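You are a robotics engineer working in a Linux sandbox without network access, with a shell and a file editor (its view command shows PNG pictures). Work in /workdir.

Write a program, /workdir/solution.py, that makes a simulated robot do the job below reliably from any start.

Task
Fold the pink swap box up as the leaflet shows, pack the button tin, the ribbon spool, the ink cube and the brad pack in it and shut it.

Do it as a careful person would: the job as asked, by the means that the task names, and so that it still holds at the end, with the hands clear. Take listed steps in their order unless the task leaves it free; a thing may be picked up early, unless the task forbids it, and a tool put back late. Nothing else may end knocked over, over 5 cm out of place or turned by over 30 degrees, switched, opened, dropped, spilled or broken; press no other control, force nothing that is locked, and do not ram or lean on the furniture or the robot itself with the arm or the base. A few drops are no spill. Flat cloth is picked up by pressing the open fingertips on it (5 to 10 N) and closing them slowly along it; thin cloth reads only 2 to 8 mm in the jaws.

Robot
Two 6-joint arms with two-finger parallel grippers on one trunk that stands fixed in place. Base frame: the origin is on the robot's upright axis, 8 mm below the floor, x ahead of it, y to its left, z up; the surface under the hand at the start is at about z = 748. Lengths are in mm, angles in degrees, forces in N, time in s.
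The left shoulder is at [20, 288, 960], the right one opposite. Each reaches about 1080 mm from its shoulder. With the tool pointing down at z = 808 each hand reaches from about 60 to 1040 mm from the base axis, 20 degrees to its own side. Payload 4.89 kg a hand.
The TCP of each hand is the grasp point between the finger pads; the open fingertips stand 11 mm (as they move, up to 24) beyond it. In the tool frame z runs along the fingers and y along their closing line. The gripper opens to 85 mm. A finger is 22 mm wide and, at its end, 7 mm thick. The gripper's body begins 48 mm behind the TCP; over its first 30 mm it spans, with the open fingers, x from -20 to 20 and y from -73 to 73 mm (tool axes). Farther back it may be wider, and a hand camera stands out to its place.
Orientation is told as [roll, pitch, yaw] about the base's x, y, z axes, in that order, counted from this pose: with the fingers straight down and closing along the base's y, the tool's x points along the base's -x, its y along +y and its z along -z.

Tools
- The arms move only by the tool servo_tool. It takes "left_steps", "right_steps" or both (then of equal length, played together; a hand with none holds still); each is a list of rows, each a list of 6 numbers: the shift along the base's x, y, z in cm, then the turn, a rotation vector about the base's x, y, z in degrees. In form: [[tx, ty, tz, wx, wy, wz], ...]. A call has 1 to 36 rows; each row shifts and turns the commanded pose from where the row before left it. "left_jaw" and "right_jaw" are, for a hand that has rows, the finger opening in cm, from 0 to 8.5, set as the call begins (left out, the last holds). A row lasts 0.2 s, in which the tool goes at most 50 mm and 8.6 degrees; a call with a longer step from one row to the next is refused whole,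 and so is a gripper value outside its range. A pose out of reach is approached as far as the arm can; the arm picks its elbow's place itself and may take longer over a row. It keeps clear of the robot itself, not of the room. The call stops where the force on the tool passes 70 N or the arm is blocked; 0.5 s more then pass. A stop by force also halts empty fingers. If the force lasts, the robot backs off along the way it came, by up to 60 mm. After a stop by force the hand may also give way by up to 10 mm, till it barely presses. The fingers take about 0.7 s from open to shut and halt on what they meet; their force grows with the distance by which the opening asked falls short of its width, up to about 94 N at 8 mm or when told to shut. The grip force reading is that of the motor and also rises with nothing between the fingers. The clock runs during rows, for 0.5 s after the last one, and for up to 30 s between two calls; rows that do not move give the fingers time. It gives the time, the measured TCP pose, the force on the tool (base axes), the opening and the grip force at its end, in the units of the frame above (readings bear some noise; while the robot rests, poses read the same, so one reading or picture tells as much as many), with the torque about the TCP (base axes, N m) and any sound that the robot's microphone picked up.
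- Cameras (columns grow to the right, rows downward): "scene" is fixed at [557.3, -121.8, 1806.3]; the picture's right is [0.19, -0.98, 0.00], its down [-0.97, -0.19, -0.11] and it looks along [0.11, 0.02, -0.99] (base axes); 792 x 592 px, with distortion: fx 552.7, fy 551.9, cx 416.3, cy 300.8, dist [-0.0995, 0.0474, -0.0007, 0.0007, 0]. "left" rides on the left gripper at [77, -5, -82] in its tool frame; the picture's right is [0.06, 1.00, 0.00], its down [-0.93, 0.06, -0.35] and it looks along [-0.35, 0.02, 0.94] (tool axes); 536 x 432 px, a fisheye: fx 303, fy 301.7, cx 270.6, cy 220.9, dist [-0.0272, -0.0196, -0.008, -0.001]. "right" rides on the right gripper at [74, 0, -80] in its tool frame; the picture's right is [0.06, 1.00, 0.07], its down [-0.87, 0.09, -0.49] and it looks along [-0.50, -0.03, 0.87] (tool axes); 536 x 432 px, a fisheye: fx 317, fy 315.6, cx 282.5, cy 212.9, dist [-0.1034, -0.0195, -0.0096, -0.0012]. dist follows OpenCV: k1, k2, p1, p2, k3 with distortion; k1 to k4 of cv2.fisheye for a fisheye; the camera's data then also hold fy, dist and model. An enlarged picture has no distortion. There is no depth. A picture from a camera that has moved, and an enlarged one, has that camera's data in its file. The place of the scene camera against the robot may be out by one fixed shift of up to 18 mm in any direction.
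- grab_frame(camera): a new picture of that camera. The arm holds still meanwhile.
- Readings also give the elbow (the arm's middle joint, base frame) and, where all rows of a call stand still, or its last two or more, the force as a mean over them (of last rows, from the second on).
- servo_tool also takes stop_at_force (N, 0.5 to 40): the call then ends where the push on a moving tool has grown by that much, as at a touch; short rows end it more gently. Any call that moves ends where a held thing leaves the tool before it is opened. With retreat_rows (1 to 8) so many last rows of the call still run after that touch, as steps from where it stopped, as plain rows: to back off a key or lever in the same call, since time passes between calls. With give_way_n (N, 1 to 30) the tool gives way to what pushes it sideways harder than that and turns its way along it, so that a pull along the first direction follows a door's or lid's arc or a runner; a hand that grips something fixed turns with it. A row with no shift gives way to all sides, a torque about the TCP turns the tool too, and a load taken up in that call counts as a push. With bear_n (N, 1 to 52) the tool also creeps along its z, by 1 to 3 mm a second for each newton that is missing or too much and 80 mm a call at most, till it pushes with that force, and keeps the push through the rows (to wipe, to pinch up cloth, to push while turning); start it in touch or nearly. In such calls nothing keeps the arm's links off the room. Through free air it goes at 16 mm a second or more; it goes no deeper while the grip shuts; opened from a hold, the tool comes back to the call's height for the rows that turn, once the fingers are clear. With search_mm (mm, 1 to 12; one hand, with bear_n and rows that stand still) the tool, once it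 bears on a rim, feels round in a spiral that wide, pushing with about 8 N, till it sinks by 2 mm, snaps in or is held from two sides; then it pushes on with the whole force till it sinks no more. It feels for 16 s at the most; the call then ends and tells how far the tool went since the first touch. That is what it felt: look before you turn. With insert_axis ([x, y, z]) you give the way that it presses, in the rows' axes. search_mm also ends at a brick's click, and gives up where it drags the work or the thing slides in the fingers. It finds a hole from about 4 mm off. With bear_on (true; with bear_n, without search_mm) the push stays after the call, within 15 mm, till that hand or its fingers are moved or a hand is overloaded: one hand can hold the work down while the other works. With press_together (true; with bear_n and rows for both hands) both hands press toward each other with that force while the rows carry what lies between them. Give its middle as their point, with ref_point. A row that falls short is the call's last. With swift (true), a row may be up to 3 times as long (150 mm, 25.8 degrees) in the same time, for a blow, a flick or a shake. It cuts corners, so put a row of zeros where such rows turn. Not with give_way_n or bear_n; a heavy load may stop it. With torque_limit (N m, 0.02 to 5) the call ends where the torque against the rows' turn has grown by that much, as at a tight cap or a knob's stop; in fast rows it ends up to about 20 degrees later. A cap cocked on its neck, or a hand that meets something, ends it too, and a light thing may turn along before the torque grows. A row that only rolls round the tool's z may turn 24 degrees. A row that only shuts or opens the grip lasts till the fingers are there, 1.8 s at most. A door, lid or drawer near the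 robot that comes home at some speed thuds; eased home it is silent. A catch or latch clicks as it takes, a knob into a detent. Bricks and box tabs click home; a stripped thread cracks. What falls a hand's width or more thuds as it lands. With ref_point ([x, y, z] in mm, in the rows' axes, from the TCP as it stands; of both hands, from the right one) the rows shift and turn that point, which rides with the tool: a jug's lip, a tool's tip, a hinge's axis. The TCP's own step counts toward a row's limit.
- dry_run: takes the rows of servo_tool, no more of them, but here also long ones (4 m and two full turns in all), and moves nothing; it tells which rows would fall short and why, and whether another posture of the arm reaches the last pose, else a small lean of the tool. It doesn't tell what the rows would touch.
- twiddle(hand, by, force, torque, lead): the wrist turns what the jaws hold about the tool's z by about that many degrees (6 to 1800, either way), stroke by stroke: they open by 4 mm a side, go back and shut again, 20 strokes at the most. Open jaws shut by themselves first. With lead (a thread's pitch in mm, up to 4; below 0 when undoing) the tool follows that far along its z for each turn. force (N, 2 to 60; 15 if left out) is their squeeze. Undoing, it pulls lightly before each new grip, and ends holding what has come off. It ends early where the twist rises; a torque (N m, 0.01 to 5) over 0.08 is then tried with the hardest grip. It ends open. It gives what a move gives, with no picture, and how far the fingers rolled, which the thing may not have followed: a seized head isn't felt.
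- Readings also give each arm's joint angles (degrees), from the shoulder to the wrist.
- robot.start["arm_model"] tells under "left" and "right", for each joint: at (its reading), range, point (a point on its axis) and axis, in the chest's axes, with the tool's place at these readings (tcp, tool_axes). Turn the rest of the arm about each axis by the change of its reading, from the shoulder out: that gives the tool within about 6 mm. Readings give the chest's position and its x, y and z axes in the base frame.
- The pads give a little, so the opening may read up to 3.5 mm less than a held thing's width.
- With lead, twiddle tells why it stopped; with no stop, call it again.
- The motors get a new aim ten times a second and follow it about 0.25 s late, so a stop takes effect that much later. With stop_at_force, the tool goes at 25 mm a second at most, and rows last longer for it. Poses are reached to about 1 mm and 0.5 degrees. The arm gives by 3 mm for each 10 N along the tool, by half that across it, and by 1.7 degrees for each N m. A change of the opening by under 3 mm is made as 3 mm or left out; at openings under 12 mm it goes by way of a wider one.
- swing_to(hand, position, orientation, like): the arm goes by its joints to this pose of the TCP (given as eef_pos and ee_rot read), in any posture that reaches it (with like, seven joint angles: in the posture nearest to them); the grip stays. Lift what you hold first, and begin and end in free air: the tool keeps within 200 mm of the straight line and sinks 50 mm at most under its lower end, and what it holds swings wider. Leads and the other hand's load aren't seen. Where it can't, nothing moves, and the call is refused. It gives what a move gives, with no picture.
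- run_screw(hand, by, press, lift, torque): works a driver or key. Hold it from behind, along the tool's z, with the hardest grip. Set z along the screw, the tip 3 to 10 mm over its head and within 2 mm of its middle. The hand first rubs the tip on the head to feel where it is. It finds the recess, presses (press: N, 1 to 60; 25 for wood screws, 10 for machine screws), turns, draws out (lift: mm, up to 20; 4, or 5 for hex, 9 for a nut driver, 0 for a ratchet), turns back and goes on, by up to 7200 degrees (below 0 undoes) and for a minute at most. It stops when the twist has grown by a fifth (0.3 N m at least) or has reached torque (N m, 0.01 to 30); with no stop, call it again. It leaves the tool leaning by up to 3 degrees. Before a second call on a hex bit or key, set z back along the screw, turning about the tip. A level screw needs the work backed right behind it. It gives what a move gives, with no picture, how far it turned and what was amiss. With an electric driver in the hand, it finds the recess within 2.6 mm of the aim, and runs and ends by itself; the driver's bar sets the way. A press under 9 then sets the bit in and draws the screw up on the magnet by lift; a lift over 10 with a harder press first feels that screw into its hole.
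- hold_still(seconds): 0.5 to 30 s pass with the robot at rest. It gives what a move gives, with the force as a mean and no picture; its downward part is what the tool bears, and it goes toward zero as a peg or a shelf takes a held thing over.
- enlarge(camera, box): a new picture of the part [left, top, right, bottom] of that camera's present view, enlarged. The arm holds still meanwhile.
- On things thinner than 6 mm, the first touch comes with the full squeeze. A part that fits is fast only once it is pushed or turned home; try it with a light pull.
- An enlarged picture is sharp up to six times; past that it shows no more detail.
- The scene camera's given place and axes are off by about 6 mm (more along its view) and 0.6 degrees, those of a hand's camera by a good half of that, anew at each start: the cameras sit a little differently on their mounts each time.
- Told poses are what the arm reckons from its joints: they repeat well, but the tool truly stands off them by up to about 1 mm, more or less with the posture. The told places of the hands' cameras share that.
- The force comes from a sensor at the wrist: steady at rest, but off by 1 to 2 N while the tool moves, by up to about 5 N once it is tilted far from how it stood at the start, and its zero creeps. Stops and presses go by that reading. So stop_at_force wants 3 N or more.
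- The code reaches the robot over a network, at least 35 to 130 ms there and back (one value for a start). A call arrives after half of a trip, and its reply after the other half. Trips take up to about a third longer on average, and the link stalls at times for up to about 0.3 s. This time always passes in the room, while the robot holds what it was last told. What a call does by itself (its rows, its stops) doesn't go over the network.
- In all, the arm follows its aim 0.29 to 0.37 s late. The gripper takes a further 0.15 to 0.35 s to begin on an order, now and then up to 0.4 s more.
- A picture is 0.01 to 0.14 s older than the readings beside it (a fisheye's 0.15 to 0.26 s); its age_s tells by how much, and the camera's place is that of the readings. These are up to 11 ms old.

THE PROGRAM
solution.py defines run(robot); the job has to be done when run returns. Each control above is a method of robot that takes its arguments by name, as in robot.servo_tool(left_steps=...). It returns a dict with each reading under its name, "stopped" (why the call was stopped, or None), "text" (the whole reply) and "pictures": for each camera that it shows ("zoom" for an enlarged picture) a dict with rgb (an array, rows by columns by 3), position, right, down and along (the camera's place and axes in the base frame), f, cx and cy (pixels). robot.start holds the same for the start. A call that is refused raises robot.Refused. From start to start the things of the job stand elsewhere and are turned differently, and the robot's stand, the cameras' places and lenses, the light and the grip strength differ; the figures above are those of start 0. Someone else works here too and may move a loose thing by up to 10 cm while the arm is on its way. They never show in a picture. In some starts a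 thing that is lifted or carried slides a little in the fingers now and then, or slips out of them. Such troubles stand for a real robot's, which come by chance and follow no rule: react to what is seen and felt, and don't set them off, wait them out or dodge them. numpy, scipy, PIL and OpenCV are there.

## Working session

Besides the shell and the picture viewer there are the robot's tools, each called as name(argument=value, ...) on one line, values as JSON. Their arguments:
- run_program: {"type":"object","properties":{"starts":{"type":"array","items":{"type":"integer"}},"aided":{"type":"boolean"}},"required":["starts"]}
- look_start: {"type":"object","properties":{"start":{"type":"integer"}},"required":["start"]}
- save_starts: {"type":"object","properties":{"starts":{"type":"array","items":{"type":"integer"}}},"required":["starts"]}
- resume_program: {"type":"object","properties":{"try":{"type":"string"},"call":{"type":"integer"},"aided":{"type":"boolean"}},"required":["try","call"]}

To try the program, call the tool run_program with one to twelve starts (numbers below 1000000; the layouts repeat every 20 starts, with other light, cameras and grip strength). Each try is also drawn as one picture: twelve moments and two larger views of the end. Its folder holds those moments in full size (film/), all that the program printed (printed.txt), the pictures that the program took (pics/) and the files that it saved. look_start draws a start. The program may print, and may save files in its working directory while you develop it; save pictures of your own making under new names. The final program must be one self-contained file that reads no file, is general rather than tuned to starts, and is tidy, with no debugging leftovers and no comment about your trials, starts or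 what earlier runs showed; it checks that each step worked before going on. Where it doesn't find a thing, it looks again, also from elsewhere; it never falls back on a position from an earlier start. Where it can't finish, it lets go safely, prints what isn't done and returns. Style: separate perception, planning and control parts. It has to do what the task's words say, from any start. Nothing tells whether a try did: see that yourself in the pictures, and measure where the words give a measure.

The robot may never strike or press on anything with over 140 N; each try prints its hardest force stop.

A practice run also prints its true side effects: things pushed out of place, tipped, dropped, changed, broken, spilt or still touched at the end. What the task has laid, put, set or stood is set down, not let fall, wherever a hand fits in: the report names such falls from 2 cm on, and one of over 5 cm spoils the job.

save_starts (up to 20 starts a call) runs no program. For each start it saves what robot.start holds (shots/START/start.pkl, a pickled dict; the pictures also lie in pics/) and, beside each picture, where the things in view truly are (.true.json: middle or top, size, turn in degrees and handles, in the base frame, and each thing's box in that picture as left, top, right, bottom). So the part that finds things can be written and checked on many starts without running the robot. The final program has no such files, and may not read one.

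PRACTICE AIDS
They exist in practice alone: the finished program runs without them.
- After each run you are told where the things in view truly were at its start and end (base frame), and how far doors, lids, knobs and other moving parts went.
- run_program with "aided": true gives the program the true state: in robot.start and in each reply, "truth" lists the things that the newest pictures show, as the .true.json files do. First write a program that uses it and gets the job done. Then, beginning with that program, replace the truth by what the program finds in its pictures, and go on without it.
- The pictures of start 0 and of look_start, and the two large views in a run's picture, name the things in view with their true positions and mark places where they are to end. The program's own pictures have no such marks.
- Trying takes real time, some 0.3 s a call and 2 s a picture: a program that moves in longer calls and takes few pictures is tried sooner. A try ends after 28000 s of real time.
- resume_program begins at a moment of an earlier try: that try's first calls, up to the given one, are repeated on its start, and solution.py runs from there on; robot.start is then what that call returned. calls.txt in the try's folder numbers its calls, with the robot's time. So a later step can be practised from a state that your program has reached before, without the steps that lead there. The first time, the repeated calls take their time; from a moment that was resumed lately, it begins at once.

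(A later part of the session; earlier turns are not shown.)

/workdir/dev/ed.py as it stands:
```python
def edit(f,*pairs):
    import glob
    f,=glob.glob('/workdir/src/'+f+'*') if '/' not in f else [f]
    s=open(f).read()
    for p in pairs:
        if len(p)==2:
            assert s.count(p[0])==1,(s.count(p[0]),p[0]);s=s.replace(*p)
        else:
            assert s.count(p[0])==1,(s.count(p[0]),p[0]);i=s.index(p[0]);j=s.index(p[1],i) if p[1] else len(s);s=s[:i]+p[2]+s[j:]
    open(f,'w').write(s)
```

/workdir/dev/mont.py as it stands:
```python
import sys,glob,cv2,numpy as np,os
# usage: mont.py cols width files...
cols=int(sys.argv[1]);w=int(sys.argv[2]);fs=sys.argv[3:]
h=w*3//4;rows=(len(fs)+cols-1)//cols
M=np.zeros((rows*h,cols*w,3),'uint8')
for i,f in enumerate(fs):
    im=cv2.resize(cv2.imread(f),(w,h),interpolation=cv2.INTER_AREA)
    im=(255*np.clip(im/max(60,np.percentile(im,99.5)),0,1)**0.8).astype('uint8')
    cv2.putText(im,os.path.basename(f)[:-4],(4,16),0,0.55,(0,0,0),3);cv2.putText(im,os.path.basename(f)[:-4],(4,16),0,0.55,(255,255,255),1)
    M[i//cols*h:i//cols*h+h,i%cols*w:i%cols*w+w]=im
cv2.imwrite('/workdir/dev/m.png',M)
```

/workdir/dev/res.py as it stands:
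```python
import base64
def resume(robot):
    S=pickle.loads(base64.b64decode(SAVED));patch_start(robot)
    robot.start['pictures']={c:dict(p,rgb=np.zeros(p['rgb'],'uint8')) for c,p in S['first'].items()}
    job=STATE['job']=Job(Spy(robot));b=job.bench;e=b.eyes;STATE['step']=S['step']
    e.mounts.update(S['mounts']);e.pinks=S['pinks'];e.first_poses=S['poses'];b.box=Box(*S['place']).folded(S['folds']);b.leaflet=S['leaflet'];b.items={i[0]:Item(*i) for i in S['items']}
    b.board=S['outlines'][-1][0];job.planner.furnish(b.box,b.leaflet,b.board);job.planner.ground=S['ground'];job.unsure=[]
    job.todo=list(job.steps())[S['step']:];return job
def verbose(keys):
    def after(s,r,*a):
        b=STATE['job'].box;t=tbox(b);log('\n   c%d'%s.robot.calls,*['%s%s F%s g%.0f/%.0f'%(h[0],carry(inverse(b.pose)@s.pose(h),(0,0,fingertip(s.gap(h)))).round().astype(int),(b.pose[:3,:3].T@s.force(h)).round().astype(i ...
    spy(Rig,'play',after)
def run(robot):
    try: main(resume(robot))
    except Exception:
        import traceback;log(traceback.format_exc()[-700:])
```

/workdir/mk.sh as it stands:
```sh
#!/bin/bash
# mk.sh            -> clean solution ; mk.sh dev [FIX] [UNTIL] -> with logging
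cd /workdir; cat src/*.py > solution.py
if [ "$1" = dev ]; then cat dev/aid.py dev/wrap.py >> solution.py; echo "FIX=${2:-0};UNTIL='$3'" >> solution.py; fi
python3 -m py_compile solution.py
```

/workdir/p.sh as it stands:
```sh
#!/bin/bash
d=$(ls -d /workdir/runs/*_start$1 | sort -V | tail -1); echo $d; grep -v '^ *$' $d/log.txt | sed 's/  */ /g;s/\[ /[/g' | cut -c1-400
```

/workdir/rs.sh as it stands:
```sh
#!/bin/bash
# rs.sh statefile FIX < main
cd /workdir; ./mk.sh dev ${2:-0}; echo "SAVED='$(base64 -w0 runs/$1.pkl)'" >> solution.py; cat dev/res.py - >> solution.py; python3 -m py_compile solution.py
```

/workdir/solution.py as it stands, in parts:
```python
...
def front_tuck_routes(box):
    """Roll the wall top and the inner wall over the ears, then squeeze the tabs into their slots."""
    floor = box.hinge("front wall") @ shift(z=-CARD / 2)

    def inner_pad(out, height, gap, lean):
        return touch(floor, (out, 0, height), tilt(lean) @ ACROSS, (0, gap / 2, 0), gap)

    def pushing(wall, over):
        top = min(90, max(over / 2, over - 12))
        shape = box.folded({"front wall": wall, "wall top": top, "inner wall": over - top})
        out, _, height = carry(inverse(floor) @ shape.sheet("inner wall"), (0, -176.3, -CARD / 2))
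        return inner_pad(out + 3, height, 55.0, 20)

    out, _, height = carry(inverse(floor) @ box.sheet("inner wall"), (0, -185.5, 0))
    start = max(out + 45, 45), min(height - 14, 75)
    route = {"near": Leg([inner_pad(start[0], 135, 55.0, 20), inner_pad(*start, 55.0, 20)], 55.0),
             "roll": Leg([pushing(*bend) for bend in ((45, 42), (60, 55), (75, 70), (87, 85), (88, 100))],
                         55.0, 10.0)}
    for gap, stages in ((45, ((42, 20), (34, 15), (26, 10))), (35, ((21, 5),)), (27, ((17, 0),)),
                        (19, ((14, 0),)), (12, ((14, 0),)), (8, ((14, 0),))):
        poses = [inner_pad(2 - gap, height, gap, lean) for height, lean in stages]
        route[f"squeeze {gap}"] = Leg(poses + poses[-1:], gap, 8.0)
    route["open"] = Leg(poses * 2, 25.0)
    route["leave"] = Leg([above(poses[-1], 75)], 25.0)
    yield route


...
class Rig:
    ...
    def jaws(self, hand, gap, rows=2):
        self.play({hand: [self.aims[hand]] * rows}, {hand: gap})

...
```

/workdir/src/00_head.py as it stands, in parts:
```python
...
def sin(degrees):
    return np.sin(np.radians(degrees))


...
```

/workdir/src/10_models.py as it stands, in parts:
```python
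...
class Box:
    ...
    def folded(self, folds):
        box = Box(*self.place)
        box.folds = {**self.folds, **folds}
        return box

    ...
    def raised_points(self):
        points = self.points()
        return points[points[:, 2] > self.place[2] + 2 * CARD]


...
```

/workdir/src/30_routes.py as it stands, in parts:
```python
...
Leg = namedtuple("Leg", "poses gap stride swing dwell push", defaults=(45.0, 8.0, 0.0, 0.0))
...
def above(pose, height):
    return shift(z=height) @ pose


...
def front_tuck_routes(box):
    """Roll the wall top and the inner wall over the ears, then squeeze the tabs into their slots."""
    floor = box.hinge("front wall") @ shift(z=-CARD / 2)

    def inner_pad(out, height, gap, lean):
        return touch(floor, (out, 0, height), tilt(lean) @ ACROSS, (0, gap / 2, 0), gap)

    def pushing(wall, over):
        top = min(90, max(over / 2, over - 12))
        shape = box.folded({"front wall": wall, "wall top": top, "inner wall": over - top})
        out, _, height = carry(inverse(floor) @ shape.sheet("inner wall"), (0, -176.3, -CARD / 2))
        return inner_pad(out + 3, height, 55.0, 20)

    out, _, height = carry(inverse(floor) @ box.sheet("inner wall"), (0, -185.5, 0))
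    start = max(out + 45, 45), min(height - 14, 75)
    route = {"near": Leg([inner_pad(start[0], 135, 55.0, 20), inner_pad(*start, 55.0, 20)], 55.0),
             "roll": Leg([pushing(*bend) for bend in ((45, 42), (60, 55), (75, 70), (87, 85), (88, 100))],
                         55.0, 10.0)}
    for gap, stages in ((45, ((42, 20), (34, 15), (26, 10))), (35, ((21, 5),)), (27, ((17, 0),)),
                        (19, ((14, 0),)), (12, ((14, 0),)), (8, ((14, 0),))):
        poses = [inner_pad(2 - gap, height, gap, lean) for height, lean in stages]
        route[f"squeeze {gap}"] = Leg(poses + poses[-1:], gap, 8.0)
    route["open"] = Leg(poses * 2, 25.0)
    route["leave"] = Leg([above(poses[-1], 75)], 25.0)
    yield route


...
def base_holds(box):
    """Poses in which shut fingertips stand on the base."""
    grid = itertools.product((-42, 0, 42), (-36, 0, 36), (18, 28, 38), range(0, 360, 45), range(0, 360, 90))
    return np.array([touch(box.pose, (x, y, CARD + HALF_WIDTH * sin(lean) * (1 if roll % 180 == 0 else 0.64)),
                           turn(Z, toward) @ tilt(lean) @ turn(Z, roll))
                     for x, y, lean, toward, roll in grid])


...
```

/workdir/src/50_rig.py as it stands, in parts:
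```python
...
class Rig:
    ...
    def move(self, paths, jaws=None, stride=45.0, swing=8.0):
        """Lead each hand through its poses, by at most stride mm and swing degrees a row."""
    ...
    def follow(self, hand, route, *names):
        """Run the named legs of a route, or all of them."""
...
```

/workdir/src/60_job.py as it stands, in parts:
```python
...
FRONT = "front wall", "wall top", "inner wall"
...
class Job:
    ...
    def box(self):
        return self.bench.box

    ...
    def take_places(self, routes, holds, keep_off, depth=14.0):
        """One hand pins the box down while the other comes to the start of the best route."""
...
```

View /workdir/dev/leaf.png

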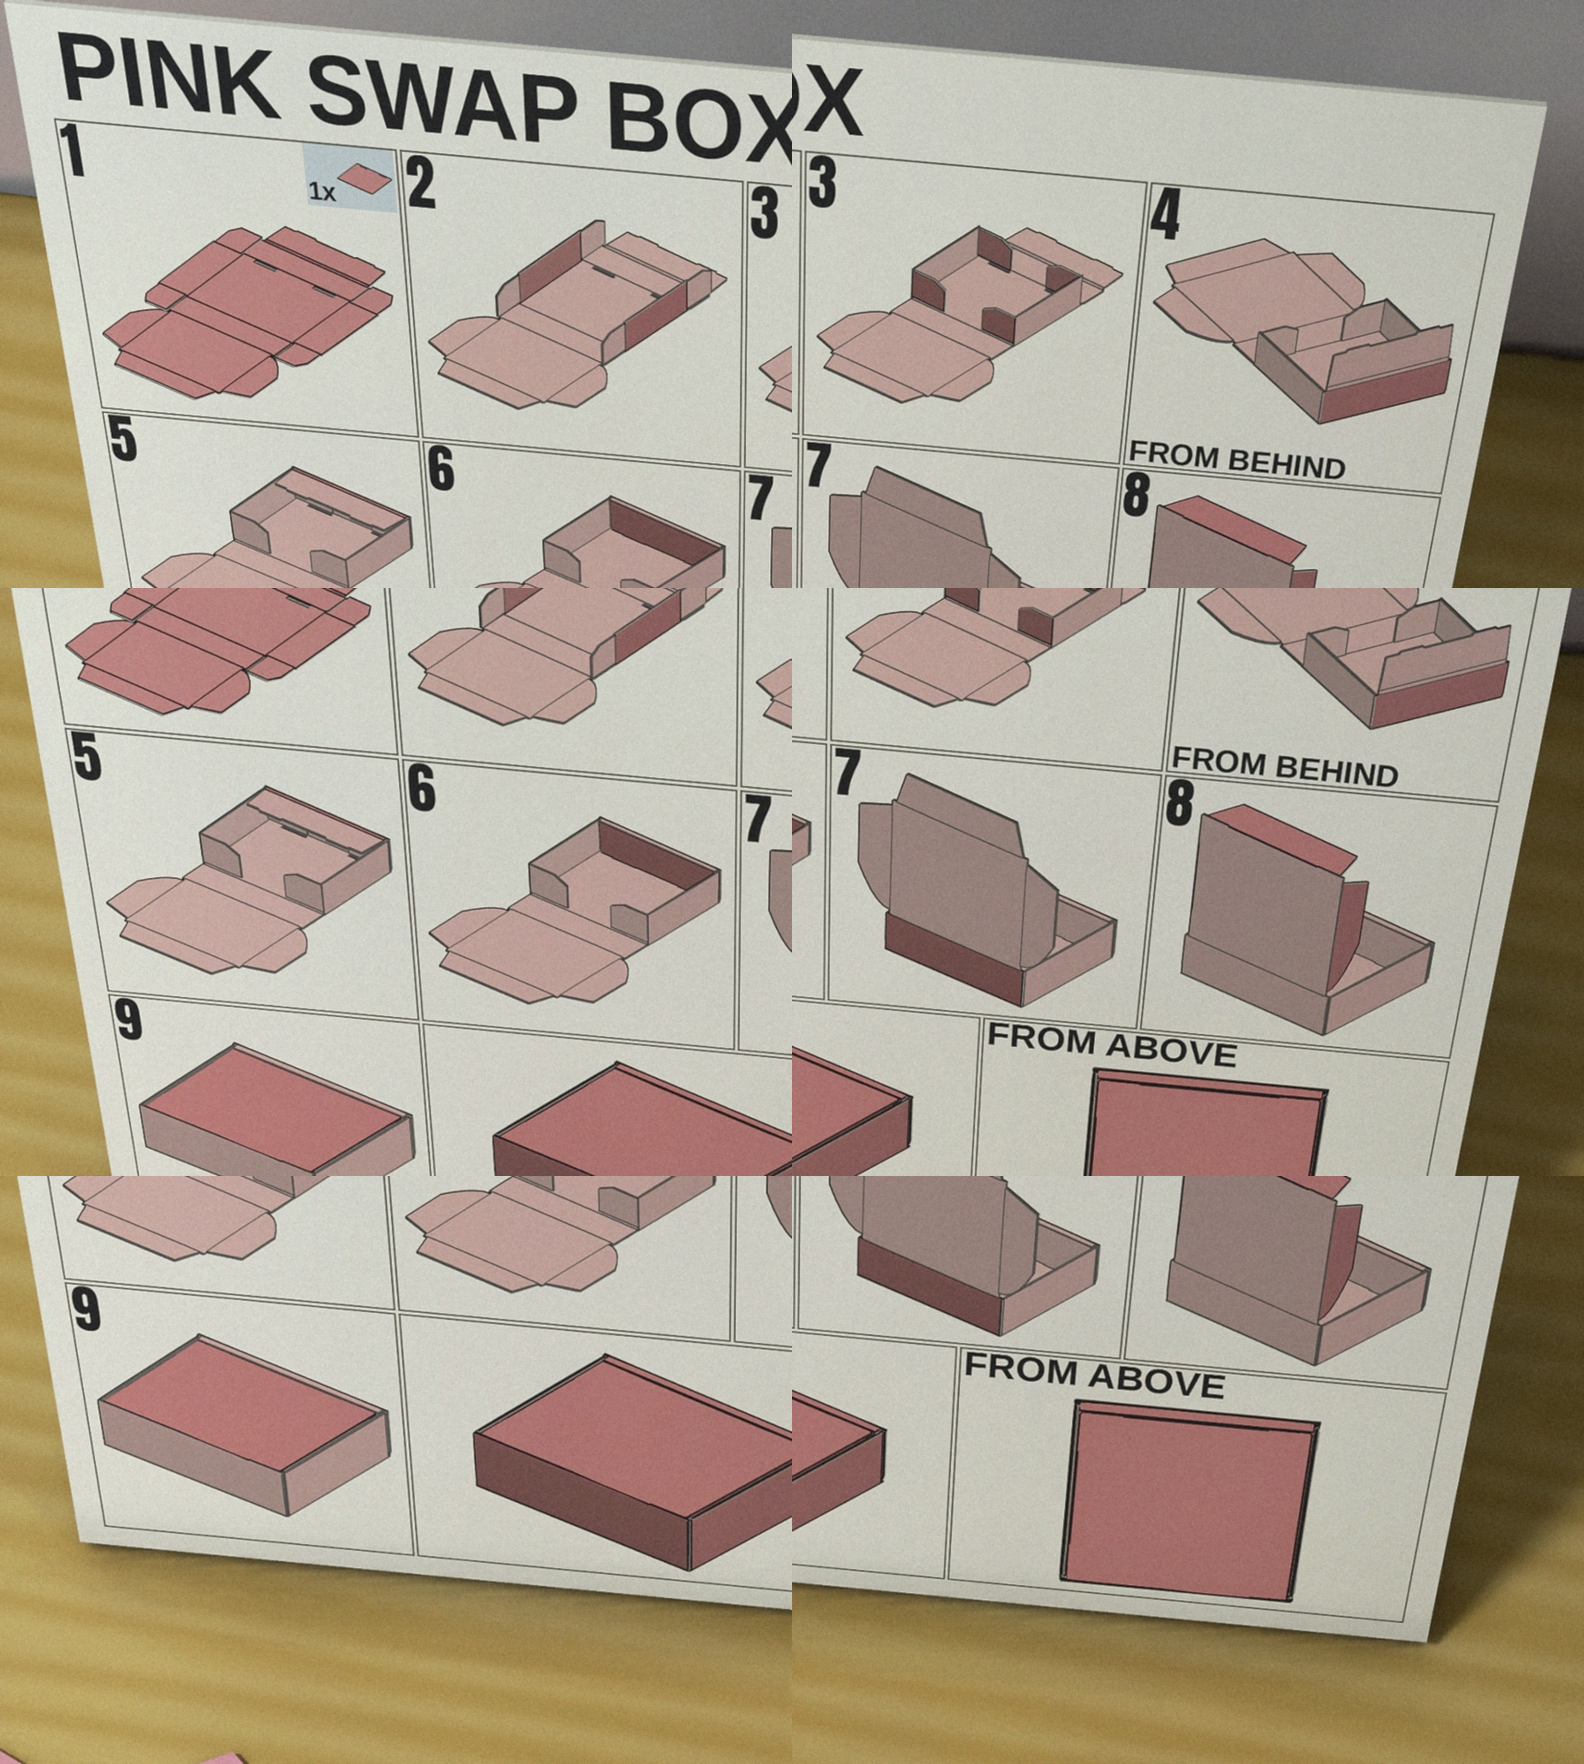

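```bash
cd /workdir && cat runs/031_start9/log.txt | cut -c1-260; tail -30 solution.py | cut -c1-200 | tail -12; grep -n -i "tuck\|squeez" runs/022_start0/printed.txt | head; sed -n 1,200p runs/022_start0/printed.txt | cut -c1-220 | tail -40
```

```text
   c1 l[   0 -184  126] F[ 0  0 -1] g55/0 r[ 33  69 112] F[-1  0 -1] g0/44  t0 fw=50 wt=37 iw=3  glance [-1.3  0.2]
   c4 r[-1 35  8] F[ 1 -9 32] g0/45  t0 fw=50 wt=37 iw=3  press r 32N
   c5 l[  -1 -186   66] F[ 0  0 -2] g55/0  t0 fw=50 wt=37 iw=3 
   c6 l[ -1 -70  40] F[-2 -1  2] g56/1  t0 fw=90 wt=85 iw=10 
   c8 l[ -1 -61  25] F[0 0 4] g47/1  t0 fw=90 wt=96 iw=34 
   c10 l[ -1 -66  23] F[0 1 6] g36/2  t0 fw=90 wt=98 iw=46 
   c11 l[ -1 -71  19] F[0 2 5] g25/1  t0 fw=90 wt=98 iw=57 
   c13 l[ -1 -71  18] F[ 0 10  8] g22/15  t0 fw=90 wt=97 iw=61 
   c14 l[ -1 -72  18] F[ 0 16  8] g21/47  t0 fw=89 wt=96 iw=64 
   c15 l[ -1 -72  18] F[ 1 19  7] g21/45  t0 fw=89 wt=94 iw=66 
   c17 l[ -1 -71  19] F[0 3 1] g26/2  t0 fw=88 wt=91 iw=64 
   c18 l[ -1 -81  89] F[0 0 0] g25/0  t0 fw=52 wt=55 iw=36 
    spy(Rig,'play',after)
def run(robot):
    try: main(resume(robot))
    except Exception:
        import traceback;log(traceback.format_exc()[-700:])
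def main(job):
    verbose('fw wt iw');rig=job.rig
    keep=np.vstack([job.box.folded(dict(zip(FRONT,(90,90,f)))).raised_points() for f in (0,45)]+[job.box.raised_points()])
    st=job.take_places(front_tuck_routes(job.box),base_holds(job.box),keep);h=st.worker
    for n in st.route:
        rig.follow.__func__.__closure__[1].cell_contents(rig,h,st.route,n)
        if n in('roll','squeeze 45','squeeze 27','squeeze 8'): cv2.imwrite(n.replace(' ','')+'.jpg',job.bench.eyes.grab(OTHER[h],carry(job.box.pose,circle(70)+(0,-70,30))).picture['rgb'][...,::-1])
0 [ 0.8 -0.3 -0.1] rs=90.2 rbe=86.3 rfe=-1 | 45 [ 1.5 -0.7 -0.4] rs=92 rbe=86.3 rfe=42.9 | in [-0.5 -0.8 -0.1] rs=89 rbe=86.3 rfe=148.2 | 5 [-0.2 -0.9 -0.5] rs=88.9 rbe=86.3 rfe=148.1 | rel [ 0.3 -0.   0.3] rs=88.2 rbe=8
0 [8.8 0.7 6.5] ls=-0 | [140.9  38.1  -0.3]A [ 4.8  1.5 -0.7] ls=5.8 | [139.4  38.1   4.8]AB [6.4 2.  0.6] ls=5.8 | B [ 4.1  1.3 -0.8] ls=5.8 | [136.9 -36.8   0.2] -0.447070232327701
60 [7.6 0.1 4.1] ls=57.3 | in167 [14.8 -0.  24.3] ls=148.4 | [55.8  0.2 22.8] 151.26138315382863
6s [ 1.9 -0.1  9.2] ls=158.2 | rel [-0.6  0.4  0.4] ls=92.2 | box[651, 40, 749] yaw-35 tilt0 26
0 [0.3 0.5 0.6] ls=92.2 lbe=-37.9 lfe=-2.8 | 45 [3.  0.9 1.2] ls=93 lbe=-37.9 lfe=39.3 | in [-0.6  1.3  0. ] ls=88.1 lbe=-37.9 lfe=148.6 | 5 [-0.7  0.8  0.4] ls=87.7 lbe=-37.9 lfe=148 | rel [-0.2  0.2 -0.1] ls=86.5 lbe=-
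0 [0.4 0.4 0.3] ls=89 lbe=-2 lfe=86.2 | 45 [ 0.9 -0.1 -0.1] ls=91.9 lbe=43.5 lfe=86.2 | in [-1.  -0.3  0.1] ls=88.6 lbe=149.8 lfe=86.2 | 5 [-1.   0.   0.1] ls=87.7 lbe=149.7 lfe=86.2 | rel [-0.5  0.7  0.1] ls=86.7 lbe=87
FRONT 39
0 [14.2  0.2  7.3] fw=-0 wt=0 iw=-0 | [185.6  28.2   0.1]A [ 8.4  1.4 -0.3] fw=1.8 wt=2.5 iw=2.2 | [184.4  28.9   8.2]AB [10.3  3.1  0.5] fw=1.5 wt=2.7 iw=2.3 | B [10.1  0.8  0.5] fw=1.5 wt=2.7 iw=2.3 | [180.7 -27.5   0.
(175, 14) [14.5  0.3  2.4] fw=1.6 wt=10.6 iw=10.4 rs=88.2 ls=92 rfe=86.3 lfe=86.2 42.5 0.0 48
(168, 28) [ 9.9 -0.5  3.1] fw=0.8 wt=25.7 iw=15.4 rs=88.2 ls=92 rfe=86.3 lfe=86.2 42.5 0.1 49
(158, 48) [ 3.9 -0.1  0.8] fw=11.4 wt=31.4 iw=15.4 rs=88.2 ls=91.8 rfe=86.3 lfe=86.6 42.5 0.0 50
(135, 74) [ 2.7 -0.5  0. ] fw=29.2 wt=36.4 iw=13.4 rs=88.2 ls=92 rfe=86.3 lfe=88 42.5 0.3 51
(112, 86) [ 2.6 -0.6  0.7] fw=46.9 wt=34.6 iw=12 rs=88.2 ls=92 rfe=86.3 lfe=88.4 42.5 0.5 52
(84, 90) [2.3 0.3 2. ] fw=65.7 wt=34.8 iw=11.8 rs=88.2 ls=92 rfe=87.4 lfe=88.9 42.5 0.2 53
(60, 84) [1.9 0.6 3.5] fw=81.7 wt=36.9 iw=12.3 rs=88.2 ls=92 rfe=88.9 lfe=89.2 42.5 0.6 54
(46, 70) [ 2.8 -0.6  3.8] fw=90 wt=48.9 iw=13.7 rs=88.2 ls=92 rfe=89.6 lfe=89.6 42.5 0.4 55
(41, 56) [ 1.7 -0.9  4.4] fw=90 wt=70.6 iw=13.9 rs=88.4 ls=92 rfe=89.6 lfe=89.6 42.5 0.6 56
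3 [1.9 0.5 3.8] fw=89.9 wt=71.3 iw=13.9 rs=88.4 ls=92 rfe=89.6 lfe=89.6 42.5 0.6 57
rel [0.1 0.6 0. ] fw=49.6 wt=38.5 iw=3.5 rs=88.4 ls=92 rfe=86.4 lfe=89.6 42.5 0.1 58
box[648, 44, 749] yaw-35 tilt0
(45, 42) [0.4 0.  0.6] fw=49.6 wt=38.5 iw=3.5 rs=88.4 ls=92 rfe=86.4 lfe=89.6 55.7 0.1 60
(60, 55) [1.  0.7 1.1] fw=66.8 wt=40.9 iw=3.5 rs=88.4 ls=92 rfe=87.6 lfe=89.6 55.7 0.1 61
(75, 70) [1.1 0.9 1.6] fw=82.3 wt=52.3 iw=5.7 rs=88.4 ls=92 rfe=89 lfe=89.6 55.7 0.1 62
(87, 85) [1.6 0.3 2.9] fw=90.1 wt=68.9 iw=10.3 rs=88.4 ls=92 rfe=89.7 lfe=89.6 55.7 0.0 63
(88, 100) [1.7 0.5 6.2] fw=89.8 wt=73 iw=24.5 rs=88.5 ls=92 rfe=89.6 lfe=89.6 55.7 1.4 64
(46, 42) [10.   0.2 10.7] fw=89.7 wt=73.5 iw=33 rs=88.5 ls=91.9 rfe=89.6 lfe=89.6 47.3 6.0 66
   >> ['stopped in row 2 (right hand): the held thing left the tool; the commanded pose is now the measured one']
(44, 34) [1.  0.8 2.3] fw=89.2 wt=77.9 iw=40.8 rs=88.6 ls=91.5 rfe=89.6 lfe=89.6 43.9 1.8 67
(43, 26) [-0.5  1.   2.8] fw=90.2 wt=86.7 iw=39.9 rs=89.1 ls=91.5 rfe=90.3 lfe=89.7 43.7 1.1 68
(35, 21) [ 0.1 -0.1  3.5] fw=88.2 wt=96.8 iw=41.9 rs=90 ls=91.5 rfe=89.5 lfe=89.6 35.3 1.6 69
(27, 17) [1.8 1.3 1. ] fw=89.2 wt=97.2 iw=56.8 rs=90.1 ls=91.5 rfe=89.6 lfe=89.6 25.7 3.4 70
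   >> ['stopped in row 2 (right hand): the held thing left the tool; the commanded pose is now the measured one']
(19, 14) [ 1.3 -0.6  0.5] fw=88.8 wt=91.3 iw=70.2 rs=90.1 ls=91.5 rfe=89.5 lfe=89.6 21.1 18.7 71
(12, 14) [ 0.1  0.3 -0.5] fw=89.6 wt=77.1 iw=101.9 rs=90.1 ls=91.5 rfe=89.6 lfe=89.6 12.0 0.1 72
   >> ['heard: click, click']
(8, 14) [ 0.3 -0.   0.1] fw=89.6 wt=80.9 iw=99.5 rs=90.1 ls=91.5 rfe=89.6 lfe=89.6 9.6 12.1 73
open [-0.1  0.4  0.3] fw=89.5 wt=81 iw=98.1 rs=90.1 ls=91.5 rfe=89.6 lfe=89.6 24.7 0.0 75
clear [0.2 0.3 0.3] fw=89.5 wt=81 iw=98.1 rs=90.1 ls=91.5 rfe=89.6 lfe=89.6 24.7 0.8 76
box[647, 42, 749] yaw-35 tilt0 lbe=87.3 bw=-0 wt=81 iw=98.1 fw=89.5 rbe=86 ls=91.5 rfe=89.6 lfe=89.6 rs=90.1 78 270.1514265537262
                                                                                                                                                                                                                            
```

```bash
cd /workdir && ls runs/031_start9 && python3 dev/mont.py 2 640 runs/031_start9/roll.jpg runs/031_start9/squeeze45.jpg runs/031_start9/squeeze27.jpg runs/031_start9/squeeze8.jpg; python3 - <<E
import json
t=json.load(open('shots/0/pics/000_scene.true.json')) if __import__('os').path.exists('shots/0/pics/000_scene.true.json') else None
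import glob
print(glob.glob('shots/0/**',recursive=True))
E
```

```text
calls.txt
film
film.png
log.txt
pics
printed.txt
roll.jpg
solution.py
squeeze27.jpg
squeeze45.jpg
squeeze8.jpg
['shots/0/', 'shots/0/start.pkl', 'shots/0/pics', 'shots/0/pics/000_scene.png', 'shots/0/pics/000_left.json', 'shots/0/pics/000_left.png', 'shots/0/pics/000_scene.json', 'shots/0/pics/000_scene.true.json', 'shots/0/pics/000_right.true.json', 'shots/0/pics/000_right.png', 'shots/0/pics/000_left.true.json', 'shots/0/pics/000_right.json']
```

View /workdir/dev/m.png

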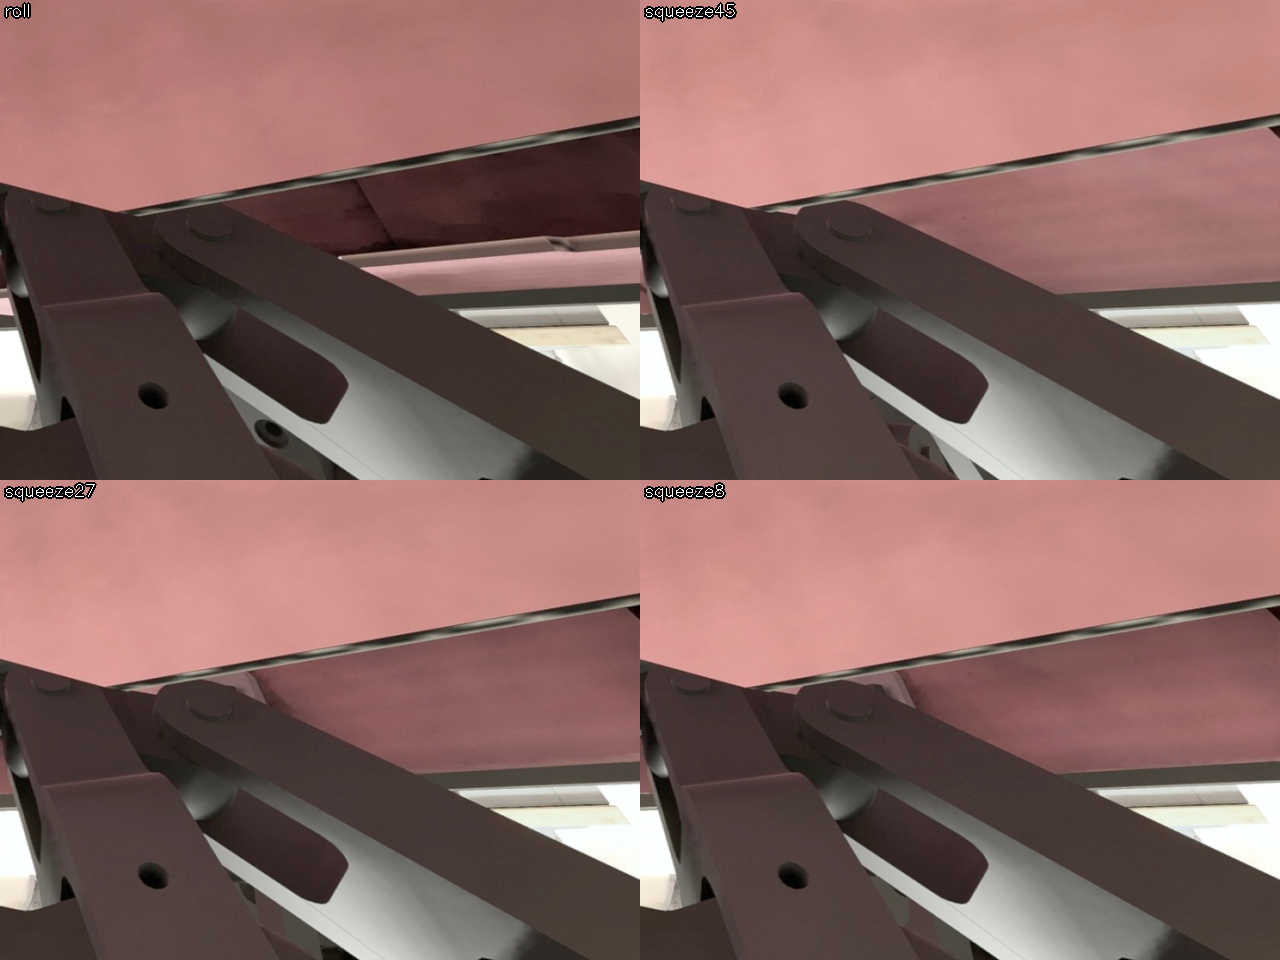

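```bash
cd /workdir && python3 - <<'E'
import json
for t in json.load(open('shots/0/pics/000_scene.true.json')):
    if 'wall' in t['name']: print(t)
exec(open('dev/ed.py').read())
edit('30',("    for gap, stages in ((45,","    route[\"open\"]",'''    for gap, stages in ((45, ((42, 20), (34, 14), (28, 8))), (35, ((22, 0),)), (27, ((17, -6),)),
                        (19, ((19, -1),)), (12, ((20, 2),)), (8, ((18, 0),))):
        poses = [inner_pad(2 - gap - 30 * sin(min(lean, 0)), height, gap, lean) for height, lean in stages]
        route[f"squeeze {gap}"] = Leg(poses + poses[-1:], gap, 8.0)
'''))
E
./rs.sh 030_start9/state_151 <<'E'
def main(job):
    verbose('fw wt iw');rig=job.rig
    keep=np.vstack([job.box.folded(dict(zip(FRONT,(90,90,f)))).raised_points() for f in (0,45)]+[job.box.raised_points()])
    st=job.take_places(front_tuck_routes(job.box),base_holds(job.box),keep);h=st.worker
    for n in st.route:
        if n=='open':
            for k in range(4): rig.move({h:[above(rig.aims[h],-4)]*2})
        rig.follow.__func__.__closure__[1].cell_contents(rig,h,st.route,n)
E
```

```text
Traceback (most recent call last):
  File "<stdin>", line 3, in <module>
TypeError: string indices must be integers, not 'str'
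```

resume_program(try="030_start9", call=151, aided=true)

```text
start 9: the program ran to its end; ended at 285 s after 18 calls; force stops 0; side effects: swap is still touched; picture: runs/032_start9/film.png
truly, at the start (base frame, mm): pink swap box middle [544.0, 93.0, 747.0], turned -70.0 degrees; button tin middle [441.0, -205.0, 761.0], turned 14.0 degrees; pink swap box inside top [545.0, 94.0, 748.0], turned -70.0 degrees; ribbon spool middle [474.0, -332.0, 761.0], turned 78.0 degrees; ink cube middle [434.0, -261.0, 761.0], turned -11.0 degrees; brad pack middle [524.0, -224.0, 760.0], turned -120.0 degrees; supplies board middle [471.0, -258.0, 748.0], turned -120.0 degrees; pink swap box back wall middle [644.0, 129.0, 747.0], turned to -0.0 degrees (shut 90.0, open 0.0); pink swap box left side middle [505.0, 203.0, 747.0], turned to 0.0 degrees (shut 90.0, open 0.0); pink swap box front wall middle [443.0, 57.0, 747.0], turned to -0.0 degrees (shut 90.0, open 0.0); pink swap box right side middle [583.0, -17.0, 747.0], turned to 0.0 degrees (shut 90.0, open 0.0); pink swap box left back ear middle [605.0, 238.0, 747.0], turned to 0.0 degrees (shut 90.0, open 0.0); pink swap box wall top middle [417.0, 47.0, 747.0], turned to -0.0 degrees (shut 90.0, open 0.0); pink swap box left front ear middle [403.0, 166.0, 747.0], turned to -0.0 degrees (shut 90.0, open 0.0); pink swap box right back ear middle [683.0, 19.0, 747.0], turned to 0.0 degrees (shut 90.0, open 0.0); pink swap box inner wall middle [390.0, 38.0, 747.0], turned to -0.0 degrees (shut 90.0, open 0.0)
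truly, at the end (base frame, mm): pink swap box middle [553.0, 94.0, 747.0], turned -70.0 degrees; button tin middle [441.0, -205.0, 761.0], turned 14.0 degrees; pink swap box inside top [554.0, 94.0, 748.0], turned -70.0 degrees; ribbon spool middle [474.0, -332.0, 761.0], turned 78.0 degrees; ink cube middle [434.0, -261.0, 761.0], turned -11.0 degrees; brad pack middle [524.0, -224.0, 760.0], turned -120.0 degrees; pink swap box inner wall middle [469.0, 63.0, 805.0], turned to 42.2 degrees (shut 90.0, open 0.0); pink swap box right back ear middle [649.0, 61.0, 772.0], turned to 88.8 degrees (shut 90.0, open 0.0); pink swap box back wall middle [653.0, 130.0, 747.0], turned to 0.1 degrees (shut 90.0, open 0.0); pink swap box wall top middle [448.0, 55.0, 789.0], turned to 54.6 degrees (shut 90.0, open 0.0); pink swap box left back ear middle [606.0, 180.0, 772.0], turned to 87.2 degrees (shut 90.0, open 0.0); pink swap box front wall middle [461.0, 60.0, 766.0], turned to 51.8 degrees (shut 90.0, open 0.0); pink swap box right side middle [584.0, 8.0, 772.0], turned to 90.0 degrees (shut 90.0, open 0.0); pink swap box right front ear middle [499.0, 8.0, 772.0], turned to 87.3 degrees (shut 90.0, open 0.0); pink swap box left front ear middle [457.0, 125.0, 772.0], turned to 87.3 degrees (shut 90.0, open 0.0); pink swap box left side middle [522.0, 180.0, 772.0], turned to 90.0 degrees (shut 90.0, open 0.0)
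truly, parts that move: pink swap box back wall turns from 90 (shut) to 0 (open) degrees: -0 at the start, -0 to 0.1 on the way, 0.1 at the end; pink swap box left side turns from 90 (shut) to 0 (open) degrees: 0 at the start, 0 to 90 on the way, 90 at the end; pink swap box front wall turns from 90 (shut) to 0 (open) degrees: -0 at the start, -0 to 90.5 on the way, 51.8 at the end; pink swap box right side turns from 90 (shut) to 0 (open) degrees: 0 at the start, 0 to 90 on the way, 90 at the end; pink swap box left back ear turns from 90 (shut) to 0 (open) degrees: 0 at the start, 0 to 87.2 on the way, 87.2 at the end; pink swap box wall top turns from 90 (shut) to 0 (open) degrees: -0 at the start, -0 to 97.8 on the way, 54.6 at the end; pink swap box left front ear turns from 90 (shut) to 0 (open) degrees: -0 at the start, -0 to 90 on the way, 87.3 at the end; pink swap box right back ear turns from 90 (shut) to 0 (open) degrees: 0 at the start, 0 to 88.8 on the way, 88.8 at the end
```

```bash
cd /workdir && ./p.sh 9
```

```text
/workdir/runs/032_start9
 c1 l[0 -184 126] F[0 0 -2] g55/0 r[33 68 111] F[0 1 -1] g0/44 t0 fw=50 wt=37 iw=3 glance [-1.1 0.1]
 c4 r[0 35 8] F[1 -7 31] g0/45 t0 fw=50 wt=37 iw=3 press r 31N
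 c5 l[-1 -185 66] F[0 0 -1] g55/0 t0 fw=50 wt=37 iw=3 
 c6 l[-1 -69 41] F[1 -2 2] g56/1 t0 fw=90 wt=84 iw=10 
 c7 l[-1 -61 25] F[2 1 5] g47/2 t0 fw=90 wt=96 iw=34 
 c8 l[0 -66 22] F[1 1 5] g36/2 t0 fw=90 wt=98 iw=47 
 c9 l[-1 -71 19] F[0 1 5] g27/0 t0 fw=90 wt=98 iw=56 
 c10 l[0 -71 18] F[-1 9 6] g22/15 t0 fw=90 wt=97 iw=61 
 c11 l[0 -72 18] F[-1 14 7] g21/46 t0 fw=89 wt=95 iw=65 
 c12 l[0 -72 18] F[0 20 6] g21/44 t0 fw=89 wt=94 iw=67 
 c13 l[0 -72 18] F[-2 18 16] g21/43 t0 fw=89 wt=92 iw=69 
 c14 l[0 -72 18] F[-4 16 26] g20/42 t0 fw=89 wt=91 iw=70 
 c15 l[0 -72 17] F[-4 13 38] g20/55 t0 fw=89 wt=90 iw=73 
 c16 l[0 -73 17] F[-4 10 45] g20/55 t0 fw=89 wt=88 iw=75 
 c17 l[0 -76 16] F[1 11 3] g26/6 t0 fw=89 wt=88 iw=76 
 c18 l[0 -80 89] F[0 0 0] g25/0 t0 fw=52 wt=55 iw=42 
```

```bash
cd /workdir && python3 - <<'E'
exec(open('dev/ed.py').read())
edit('30',("    for gap, stages in ((45,","    route[\"open\"]",'''    for gap, stages in ((45, ((42, 20), (34, 14), (28, 8))), (35, ((23, 0),)), (27, ((19, -6),)),
                        (19, ((21, -1),)), (12, ((22, 2),)), (8, ((20, 0),))):
        poses = [inner_pad(2 - gap - 30 * sin(min(lean, 0)), height, gap, lean) for height, lean in stages]
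        route[f"squeeze {gap}"] = Leg(poses + poses[-1:], gap, 8.0)
'''))
E
cat > dev/x_tuck.py <<'E'
def main(job):
    verbose('fw wt iw');rig=job.rig
    keep=np.vstack([job.box.folded(dict(zip(FRONT,(90,90,f)))).raised_points() for f in (0,45)]+[job.box.raised_points()])
    st=job.take_places(front_tuck_routes(job.box),base_holds(job.box),keep);h=st.worker
    for n in st.route:
        if n=='open':
            for k in range(4): rig.move({h:[above(rig.aims[h],-4)]*2})
        rig.follow.__func__.__closure__[1].cell_contents(rig,h,st.route,n)
E
./rs.sh 030_start9/state_151 < dev/x_tuck.py && grep -c "(19, -6)" solution.py
```

```text
1
```

resume_program(try="030_start9", call=151, aided=true)

```text
start 9: the program ran to its end; ended at 284 s after 19 calls; force stops 0; side effects: swap is still touched; picture: runs/033_start9/film.png
truly, at the start (base frame, mm): pink swap box middle [544.0, 93.0, 747.0], turned -70.0 degrees; button tin middle [441.0, -205.0, 761.0], turned 14.0 degrees; pink swap box inside top [545.0, 94.0, 748.0], turned -70.0 degrees; ribbon spool middle [474.0, -332.0, 761.0], turned 78.0 degrees; ink cube middle [434.0, -261.0, 761.0], turned -11.0 degrees; brad pack middle [524.0, -224.0, 760.0], turned -120.0 degrees; supplies board middle [471.0, -258.0, 748.0], turned -120.0 degrees; pink swap box back wall middle [644.0, 129.0, 747.0], turned to -0.0 degrees (shut 90.0, open 0.0); pink swap box left side middle [505.0, 203.0, 747.0], turned to 0.0 degrees (shut 90.0, open 0.0); pink swap box front wall middle [443.0, 57.0, 747.0], turned to -0.0 degrees (shut 90.0, open 0.0); pink swap box right side middle [583.0, -17.0, 747.0], turned to 0.0 degrees (shut 90.0, open 0.0); pink swap box left back ear middle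 [605.0, 238.0, 747.0], turned to 0.0 degrees (shut 90.0, open 0.0); pink swap box wall top middle [417.0, 47.0, 747.0], turned to -0.0 degrees (shut 90.0, open 0.0); pink swap box left front ear middle [403.0, 166.0, 747.0], turned to -0.0 degrees (shut 90.0, open 0.0); pink swap box right back ear middle [683.0, 19.0, 747.0], turned to 0.0 degrees (shut 90.0, open 0.0); pink swap box inner wall middle [390.0, 38.0, 747.0], turned to -0.0 degrees (shut 90.0, open 0.0)
truly, at the end (base frame, mm): pink swap box middle [553.0, 93.0, 747.0], turned -70.0 degrees; button tin middle [441.0, -205.0, 761.0], turned 14.0 degrees; pink swap box inside top [554.0, 94.0, 748.0], turned -70.0 degrees; ribbon spool middle [474.0, -332.0, 761.0], turned 78.0 degrees; ink cube middle [434.0, -261.0, 761.0], turned -11.0 degrees; brad pack middle [524.0, -224.0, 760.0], turned -120.0 degrees; pink swap box inner wall middle [469.0, 63.0, 805.0], turned to 42.9 degrees (shut 90.0, open 0.0); pink swap box right back ear middle [649.0, 61.0, 772.0], turned to 88.8 degrees (shut 90.0, open 0.0); pink swap box back wall middle [653.0, 130.0, 747.0], turned to 0.0 degrees (shut 90.0, open 0.0); pink swap box wall top middle [448.0, 55.0, 789.0], turned to 54.7 degrees (shut 90.0, open 0.0); pink swap box left back ear middle [606.0, 180.0, 772.0], turned to 87.2 degrees (shut 90.0, open 0.0); pink swap box right side middle [584.0, 7.0, 772.0], turned to 90.0 degrees (shut 90.0, open 0.0); pink swap box front wall middle [462.0, 60.0, 766.0], turned to 51.9 degrees (shut 90.0, open 0.0); pink swap box left side middle [522.0, 179.0, 772.0], turned to 90.0 degrees (shut 90.0, open 0.0); pink swap box left front ear middle [457.0, 125.0, 772.0], turned to 87.3 degrees (shut 90.0, open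 0.0); pink swap box right front ear middle [499.0, 8.0, 772.0], turned to 87.3 degrees (shut 90.0, open 0.0)
truly, parts that move: pink swap box back wall turns from 90 (shut) to 0 (open) degrees: -0 at the start, -0 to 0.1 on the way, 0 at the end; pink swap box left side turns from 90 (shut) to 0 (open) degrees: 0 at the start, 0 to 90 on the way, 90 at the end; pink swap box front wall turns from 90 (shut) to 0 (open) degrees: -0 at the start, -0 to 90.5 on the way, 51.9 at the end; pink swap box right side turns from 90 (shut) to 0 (open) degrees: 0 at the start, 0 to 90 on the way, 90 at the end; pink swap box left back ear turns from 90 (shut) to 0 (open) degrees: 0 at the start, 0 to 87.2 on the way, 87.2 at the end; pink swap box wall top turns from 90 (shut) to 0 (open) degrees: -0 at the start, -0 to 98.2 on the way, 54.7 at the end; pink swap box left front ear turns from 90 (shut) to 0 (open) degrees: -0 at the start, -0 to 90 on the way, 87.3 at the end; pink swap box right back ear turns from 90 (shut) to 0 (open) degrees: 0 at the start, 0 to 88.8 on the way, 88.8 at the end
```

```bash
cd /workdir && ./p.sh 9
```

```text
/workdir/runs/033_start9
 c1 l[1 -184 125] F[0 0 -2] g55/0 r[33 69 111] F[-1 1 -1] g0/44 t0 fw=50 wt=37 iw=3 glance [-1.3 -0.1]
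 c4 r[-1 35 8] F[-1 -10 30] g0/44 t0 fw=50 wt=37 iw=3 press r 30N
 c5 l[-1 -185 67] F[0 0 -1] g55/0 t0 fw=50 wt=37 iw=3 
 c6 l[-1 -69 41] F[-2 -2 2] g56/1 t0 fw=90 wt=84 iw=10 
 c7 l[-1 -62 28] F[-1 0 4] g46/1 t0 fw=90 wt=96 iw=29 
 c8 l[-1 -66 26] F[1 2 6] g36/1 t0 fw=90 wt=98 iw=41 
 c9 l[-1 -74 24] F[-1 2 7] g27/1 t0 fw=90 wt=98 iw=57 
 c10 l[-1 -73 22] F[2 9 0] g20/4 t0 fw=89 wt=96 iw=64 
 STOP@11 stopped in row 2 (left hand): the held thing left the tool; the commanded pose is now the measured one []
 c12 l[-1 -73 22] F[0 16 0] g19/32 r[-1 35 8] F[-1 -8 33] g0/45 t0 fw=89 wt=92 iw=69 
 c12 l[-1 -73 22] F[0 16 0] g19/32 t0 fw=89 wt=92 iw=69 
 c13 l[-1 -73 22] F[-2 19 2] g19/55 t0 fw=89 wt=92 iw=70 
 c14 l[-1 -73 23] F[-1 18 11] g18/55 t0 fw=89 wt=91 iw=71 
 c15 l[-1 -74 23] F[-8 13 21] g18/54 t0 fw=89 wt=90 iw=73 
 c16 l[-1 -74 23] F[-10 12 32] g18/55 t0 fw=89 wt=89 iw=74 
 c17 l[-1 -74 23] F[-15 9 42] g18/55 t0 fw=89 wt=88 iw=76 
 c18 l[0 -77 20] F[3 10 -2] g26/5 t0 fw=89 wt=87 iw=77 
 c19 l[-1 -80 95] F[0 0 0] g26/0 t0 fw=52 wt=55 iw=43 
```

```bash
cd /workdir && python3 - <<'E'
exec(open('dev/ed.py').read())
edit('30',("    for gap, stages in ((45,","    route[\"open\"]",'''    for gap, stages in ((45, ((42, 20), (34, 14), (26, 8))), (35, ((19, 2), (12, 0), (5, 0))), (27, ((5, 0),)),
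                        (19, ((6, 0),)), (12, ((6, 0),)), (8, ((6, 0),))):
        poses = [inner_pad(2 - gap, height, gap, lean) for height, lean in stages]
        route[f"squeeze {gap}"] = Leg(poses + poses[-1:], gap, 8.0)
'''))
E
cat > dev/x_tuck.py <<'E'
def main(job):
    verbose('fw wt iw');rig=job.rig
    keep=np.vstack([job.box.folded(dict(zip(FRONT,(90,90,f)))).raised_points() for f in (0,45)]+[job.box.raised_points()])
    st=job.take_places(front_tuck_routes(job.box),base_holds(job.box),keep);h=st.worker
    for n in st.route:
        if n=='open':
            rig.move({h:[above(rig.aims[h],25)]*2},{h:12.5},6)
            rig.jaws(h,9,4)
            for k in range(4): rig.move({h:[above(rig.aims[h],-4)]*2})
        rig.follow.__func__.__closure__[1].cell_contents(rig,h,st.route,n)
E
./rs.sh 030_start9/state_151 < dev/x_tuck.py && grep -c "(12, 0), (5, 0)" solution.py
```

```text
1
```

resume_program(try="030_start9", call=151, aided=true)

```text
start 9: the program ran to its end; ended at 288 s after 20 calls; force stops 0; side effects: swap is still touched; picture: runs/034_start9/film.png
truly, at the start (base frame, mm): pink swap box middle [544.0, 93.0, 747.0], turned -70.0 degrees; button tin middle [441.0, -205.0, 761.0], turned 14.0 degrees; pink swap box inside top [545.0, 94.0, 748.0], turned -70.0 degrees; ribbon spool middle [474.0, -332.0, 761.0], turned 78.0 degrees; ink cube middle [434.0, -261.0, 761.0], turned -11.0 degrees; brad pack middle [524.0, -224.0, 760.0], turned -120.0 degrees; supplies board middle [471.0, -258.0, 748.0], turned -120.0 degrees; pink swap box back wall middle [644.0, 129.0, 747.0], turned to -0.0 degrees (shut 90.0, open 0.0); pink swap box left side middle [505.0, 203.0, 747.0], turned to 0.0 degrees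 (shut 90.0, open 0.0); pink swap box front wall middle [443.0, 57.0, 747.0], turned to -0.0 degrees (shut 90.0, open 0.0); pink swap box right side middle [583.0, -17.0, 747.0], turned to 0.0 degrees (shut 90.0, open 0.0); pink swap box left back ear middle [605.0, 238.0, 747.0], turned to 0.0 degrees (shut 90.0, open 0.0); pink swap box wall top middle [417.0, 47.0, 747.0], turned to -0.0 degrees (shut 90.0, open 0.0); pink swap box left front ear middle [403.0, 166.0, 747.0], turned to -0.0 degrees (shut 90.0, open 0.0); pink swap box right back ear middle [683.0, 19.0, 747.0], turned to 0.0 degrees (shut 90.0, open 0.0); pink swap box inner wall middle [390.0, 38.0, 747.0], turned to -0.0 degrees (shut 90.0, open 0.0)
truly, at the end (base frame, mm): pink swap box middle [552.0, 94.0, 747.0], turned -70.0 degrees; button tin middle [441.0, -205.0, 761.0], turned 14.0 degrees; pink swap box inside top [554.0, 94.0, 748.0], turned -70.0 degrees; ribbon spool middle [474.0, -332.0, 761.0], turned 78.0 degrees; ink cube middle [434.0, -261.0, 761.0], turned -11.0 degrees; brad pack middle [524.0, -224.0, 760.0], turned -120.0 degrees; pink swap box inner wall middle [469.0, 64.0, 804.0], turned to 43.9 degrees (shut 90.0, open 0.0); pink swap box right back ear middle [648.0, 61.0, 772.0], turned to 88.8 degrees (shut 90.0, open 0.0); pink swap box wall top middle [447.0, 56.0, 789.0], turned to 57.1 degrees (shut 90.0, open 0.0); pink swap box back wall middle [653.0, 130.0, 747.0], turned to 0.1 degrees (shut 90.0, open 0.0); pink swap box left back ear middle [606.0, 180.0, 772.0], turned to 87.2 degrees (shut 90.0, open 0.0); pink swap box front wall middle [461.0, 61.0, 766.0], turned to 51.8 degrees (shut 90.0, open 0.0); pink swap box right side middle [583.0,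 8.0, 772.0], turned to 90.1 degrees (shut 90.0, open 0.0); pink swap box left front ear middle [456.0, 125.0, 772.0], turned to 87.4 degrees (shut 90.0, open 0.0); pink swap box right front ear middle [499.0, 8.0, 772.0], turned to 87.4 degrees (shut 90.0, open 0.0); pink swap box left side middle [521.0, 180.0, 772.0], turned to 90.1 degrees (shut 90.0, open 0.0)
truly, parts that move: pink swap box back wall turns from 90 (shut) to 0 (open) degrees: -0 at the start, -0 to 1.9 on the way, 0.1 at the end; pink swap box left side turns from 90 (shut) to 0 (open) degrees: 0 at the start, 0 to 90.1 on the way, 90.1 at the end; pink swap box front wall turns from 90 (shut) to 0 (open) degrees: -0 at the start, -0 to 90.5 on the way, 51.8 at the end; pink swap box right side turns from 90 (shut) to 0 (open) degrees: 0 at the start, 0 to 90.1 on the way, 90.1 at the end; pink swap box left back ear turns from 90 (shut) to 0 (open) degrees: 0 at the start, 0 to 87.2 on the way, 87.2 at the end; pink swap box wall top turns from 90 (shut) to 0 (open) degrees: -0 at the start, -0 to 98.6 on the way, 57.1 at the end; pink swap box left front ear turns from 90 (shut) to 0 (open) degrees: -0 at the start, -0 to 90.1 on the way, 87.4 at the end; pink swap box right back ear turns from 90 (shut) to 0 (open) degrees: 0 at the start, 0 to 88.8 on the way, 88.8 at the end
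```

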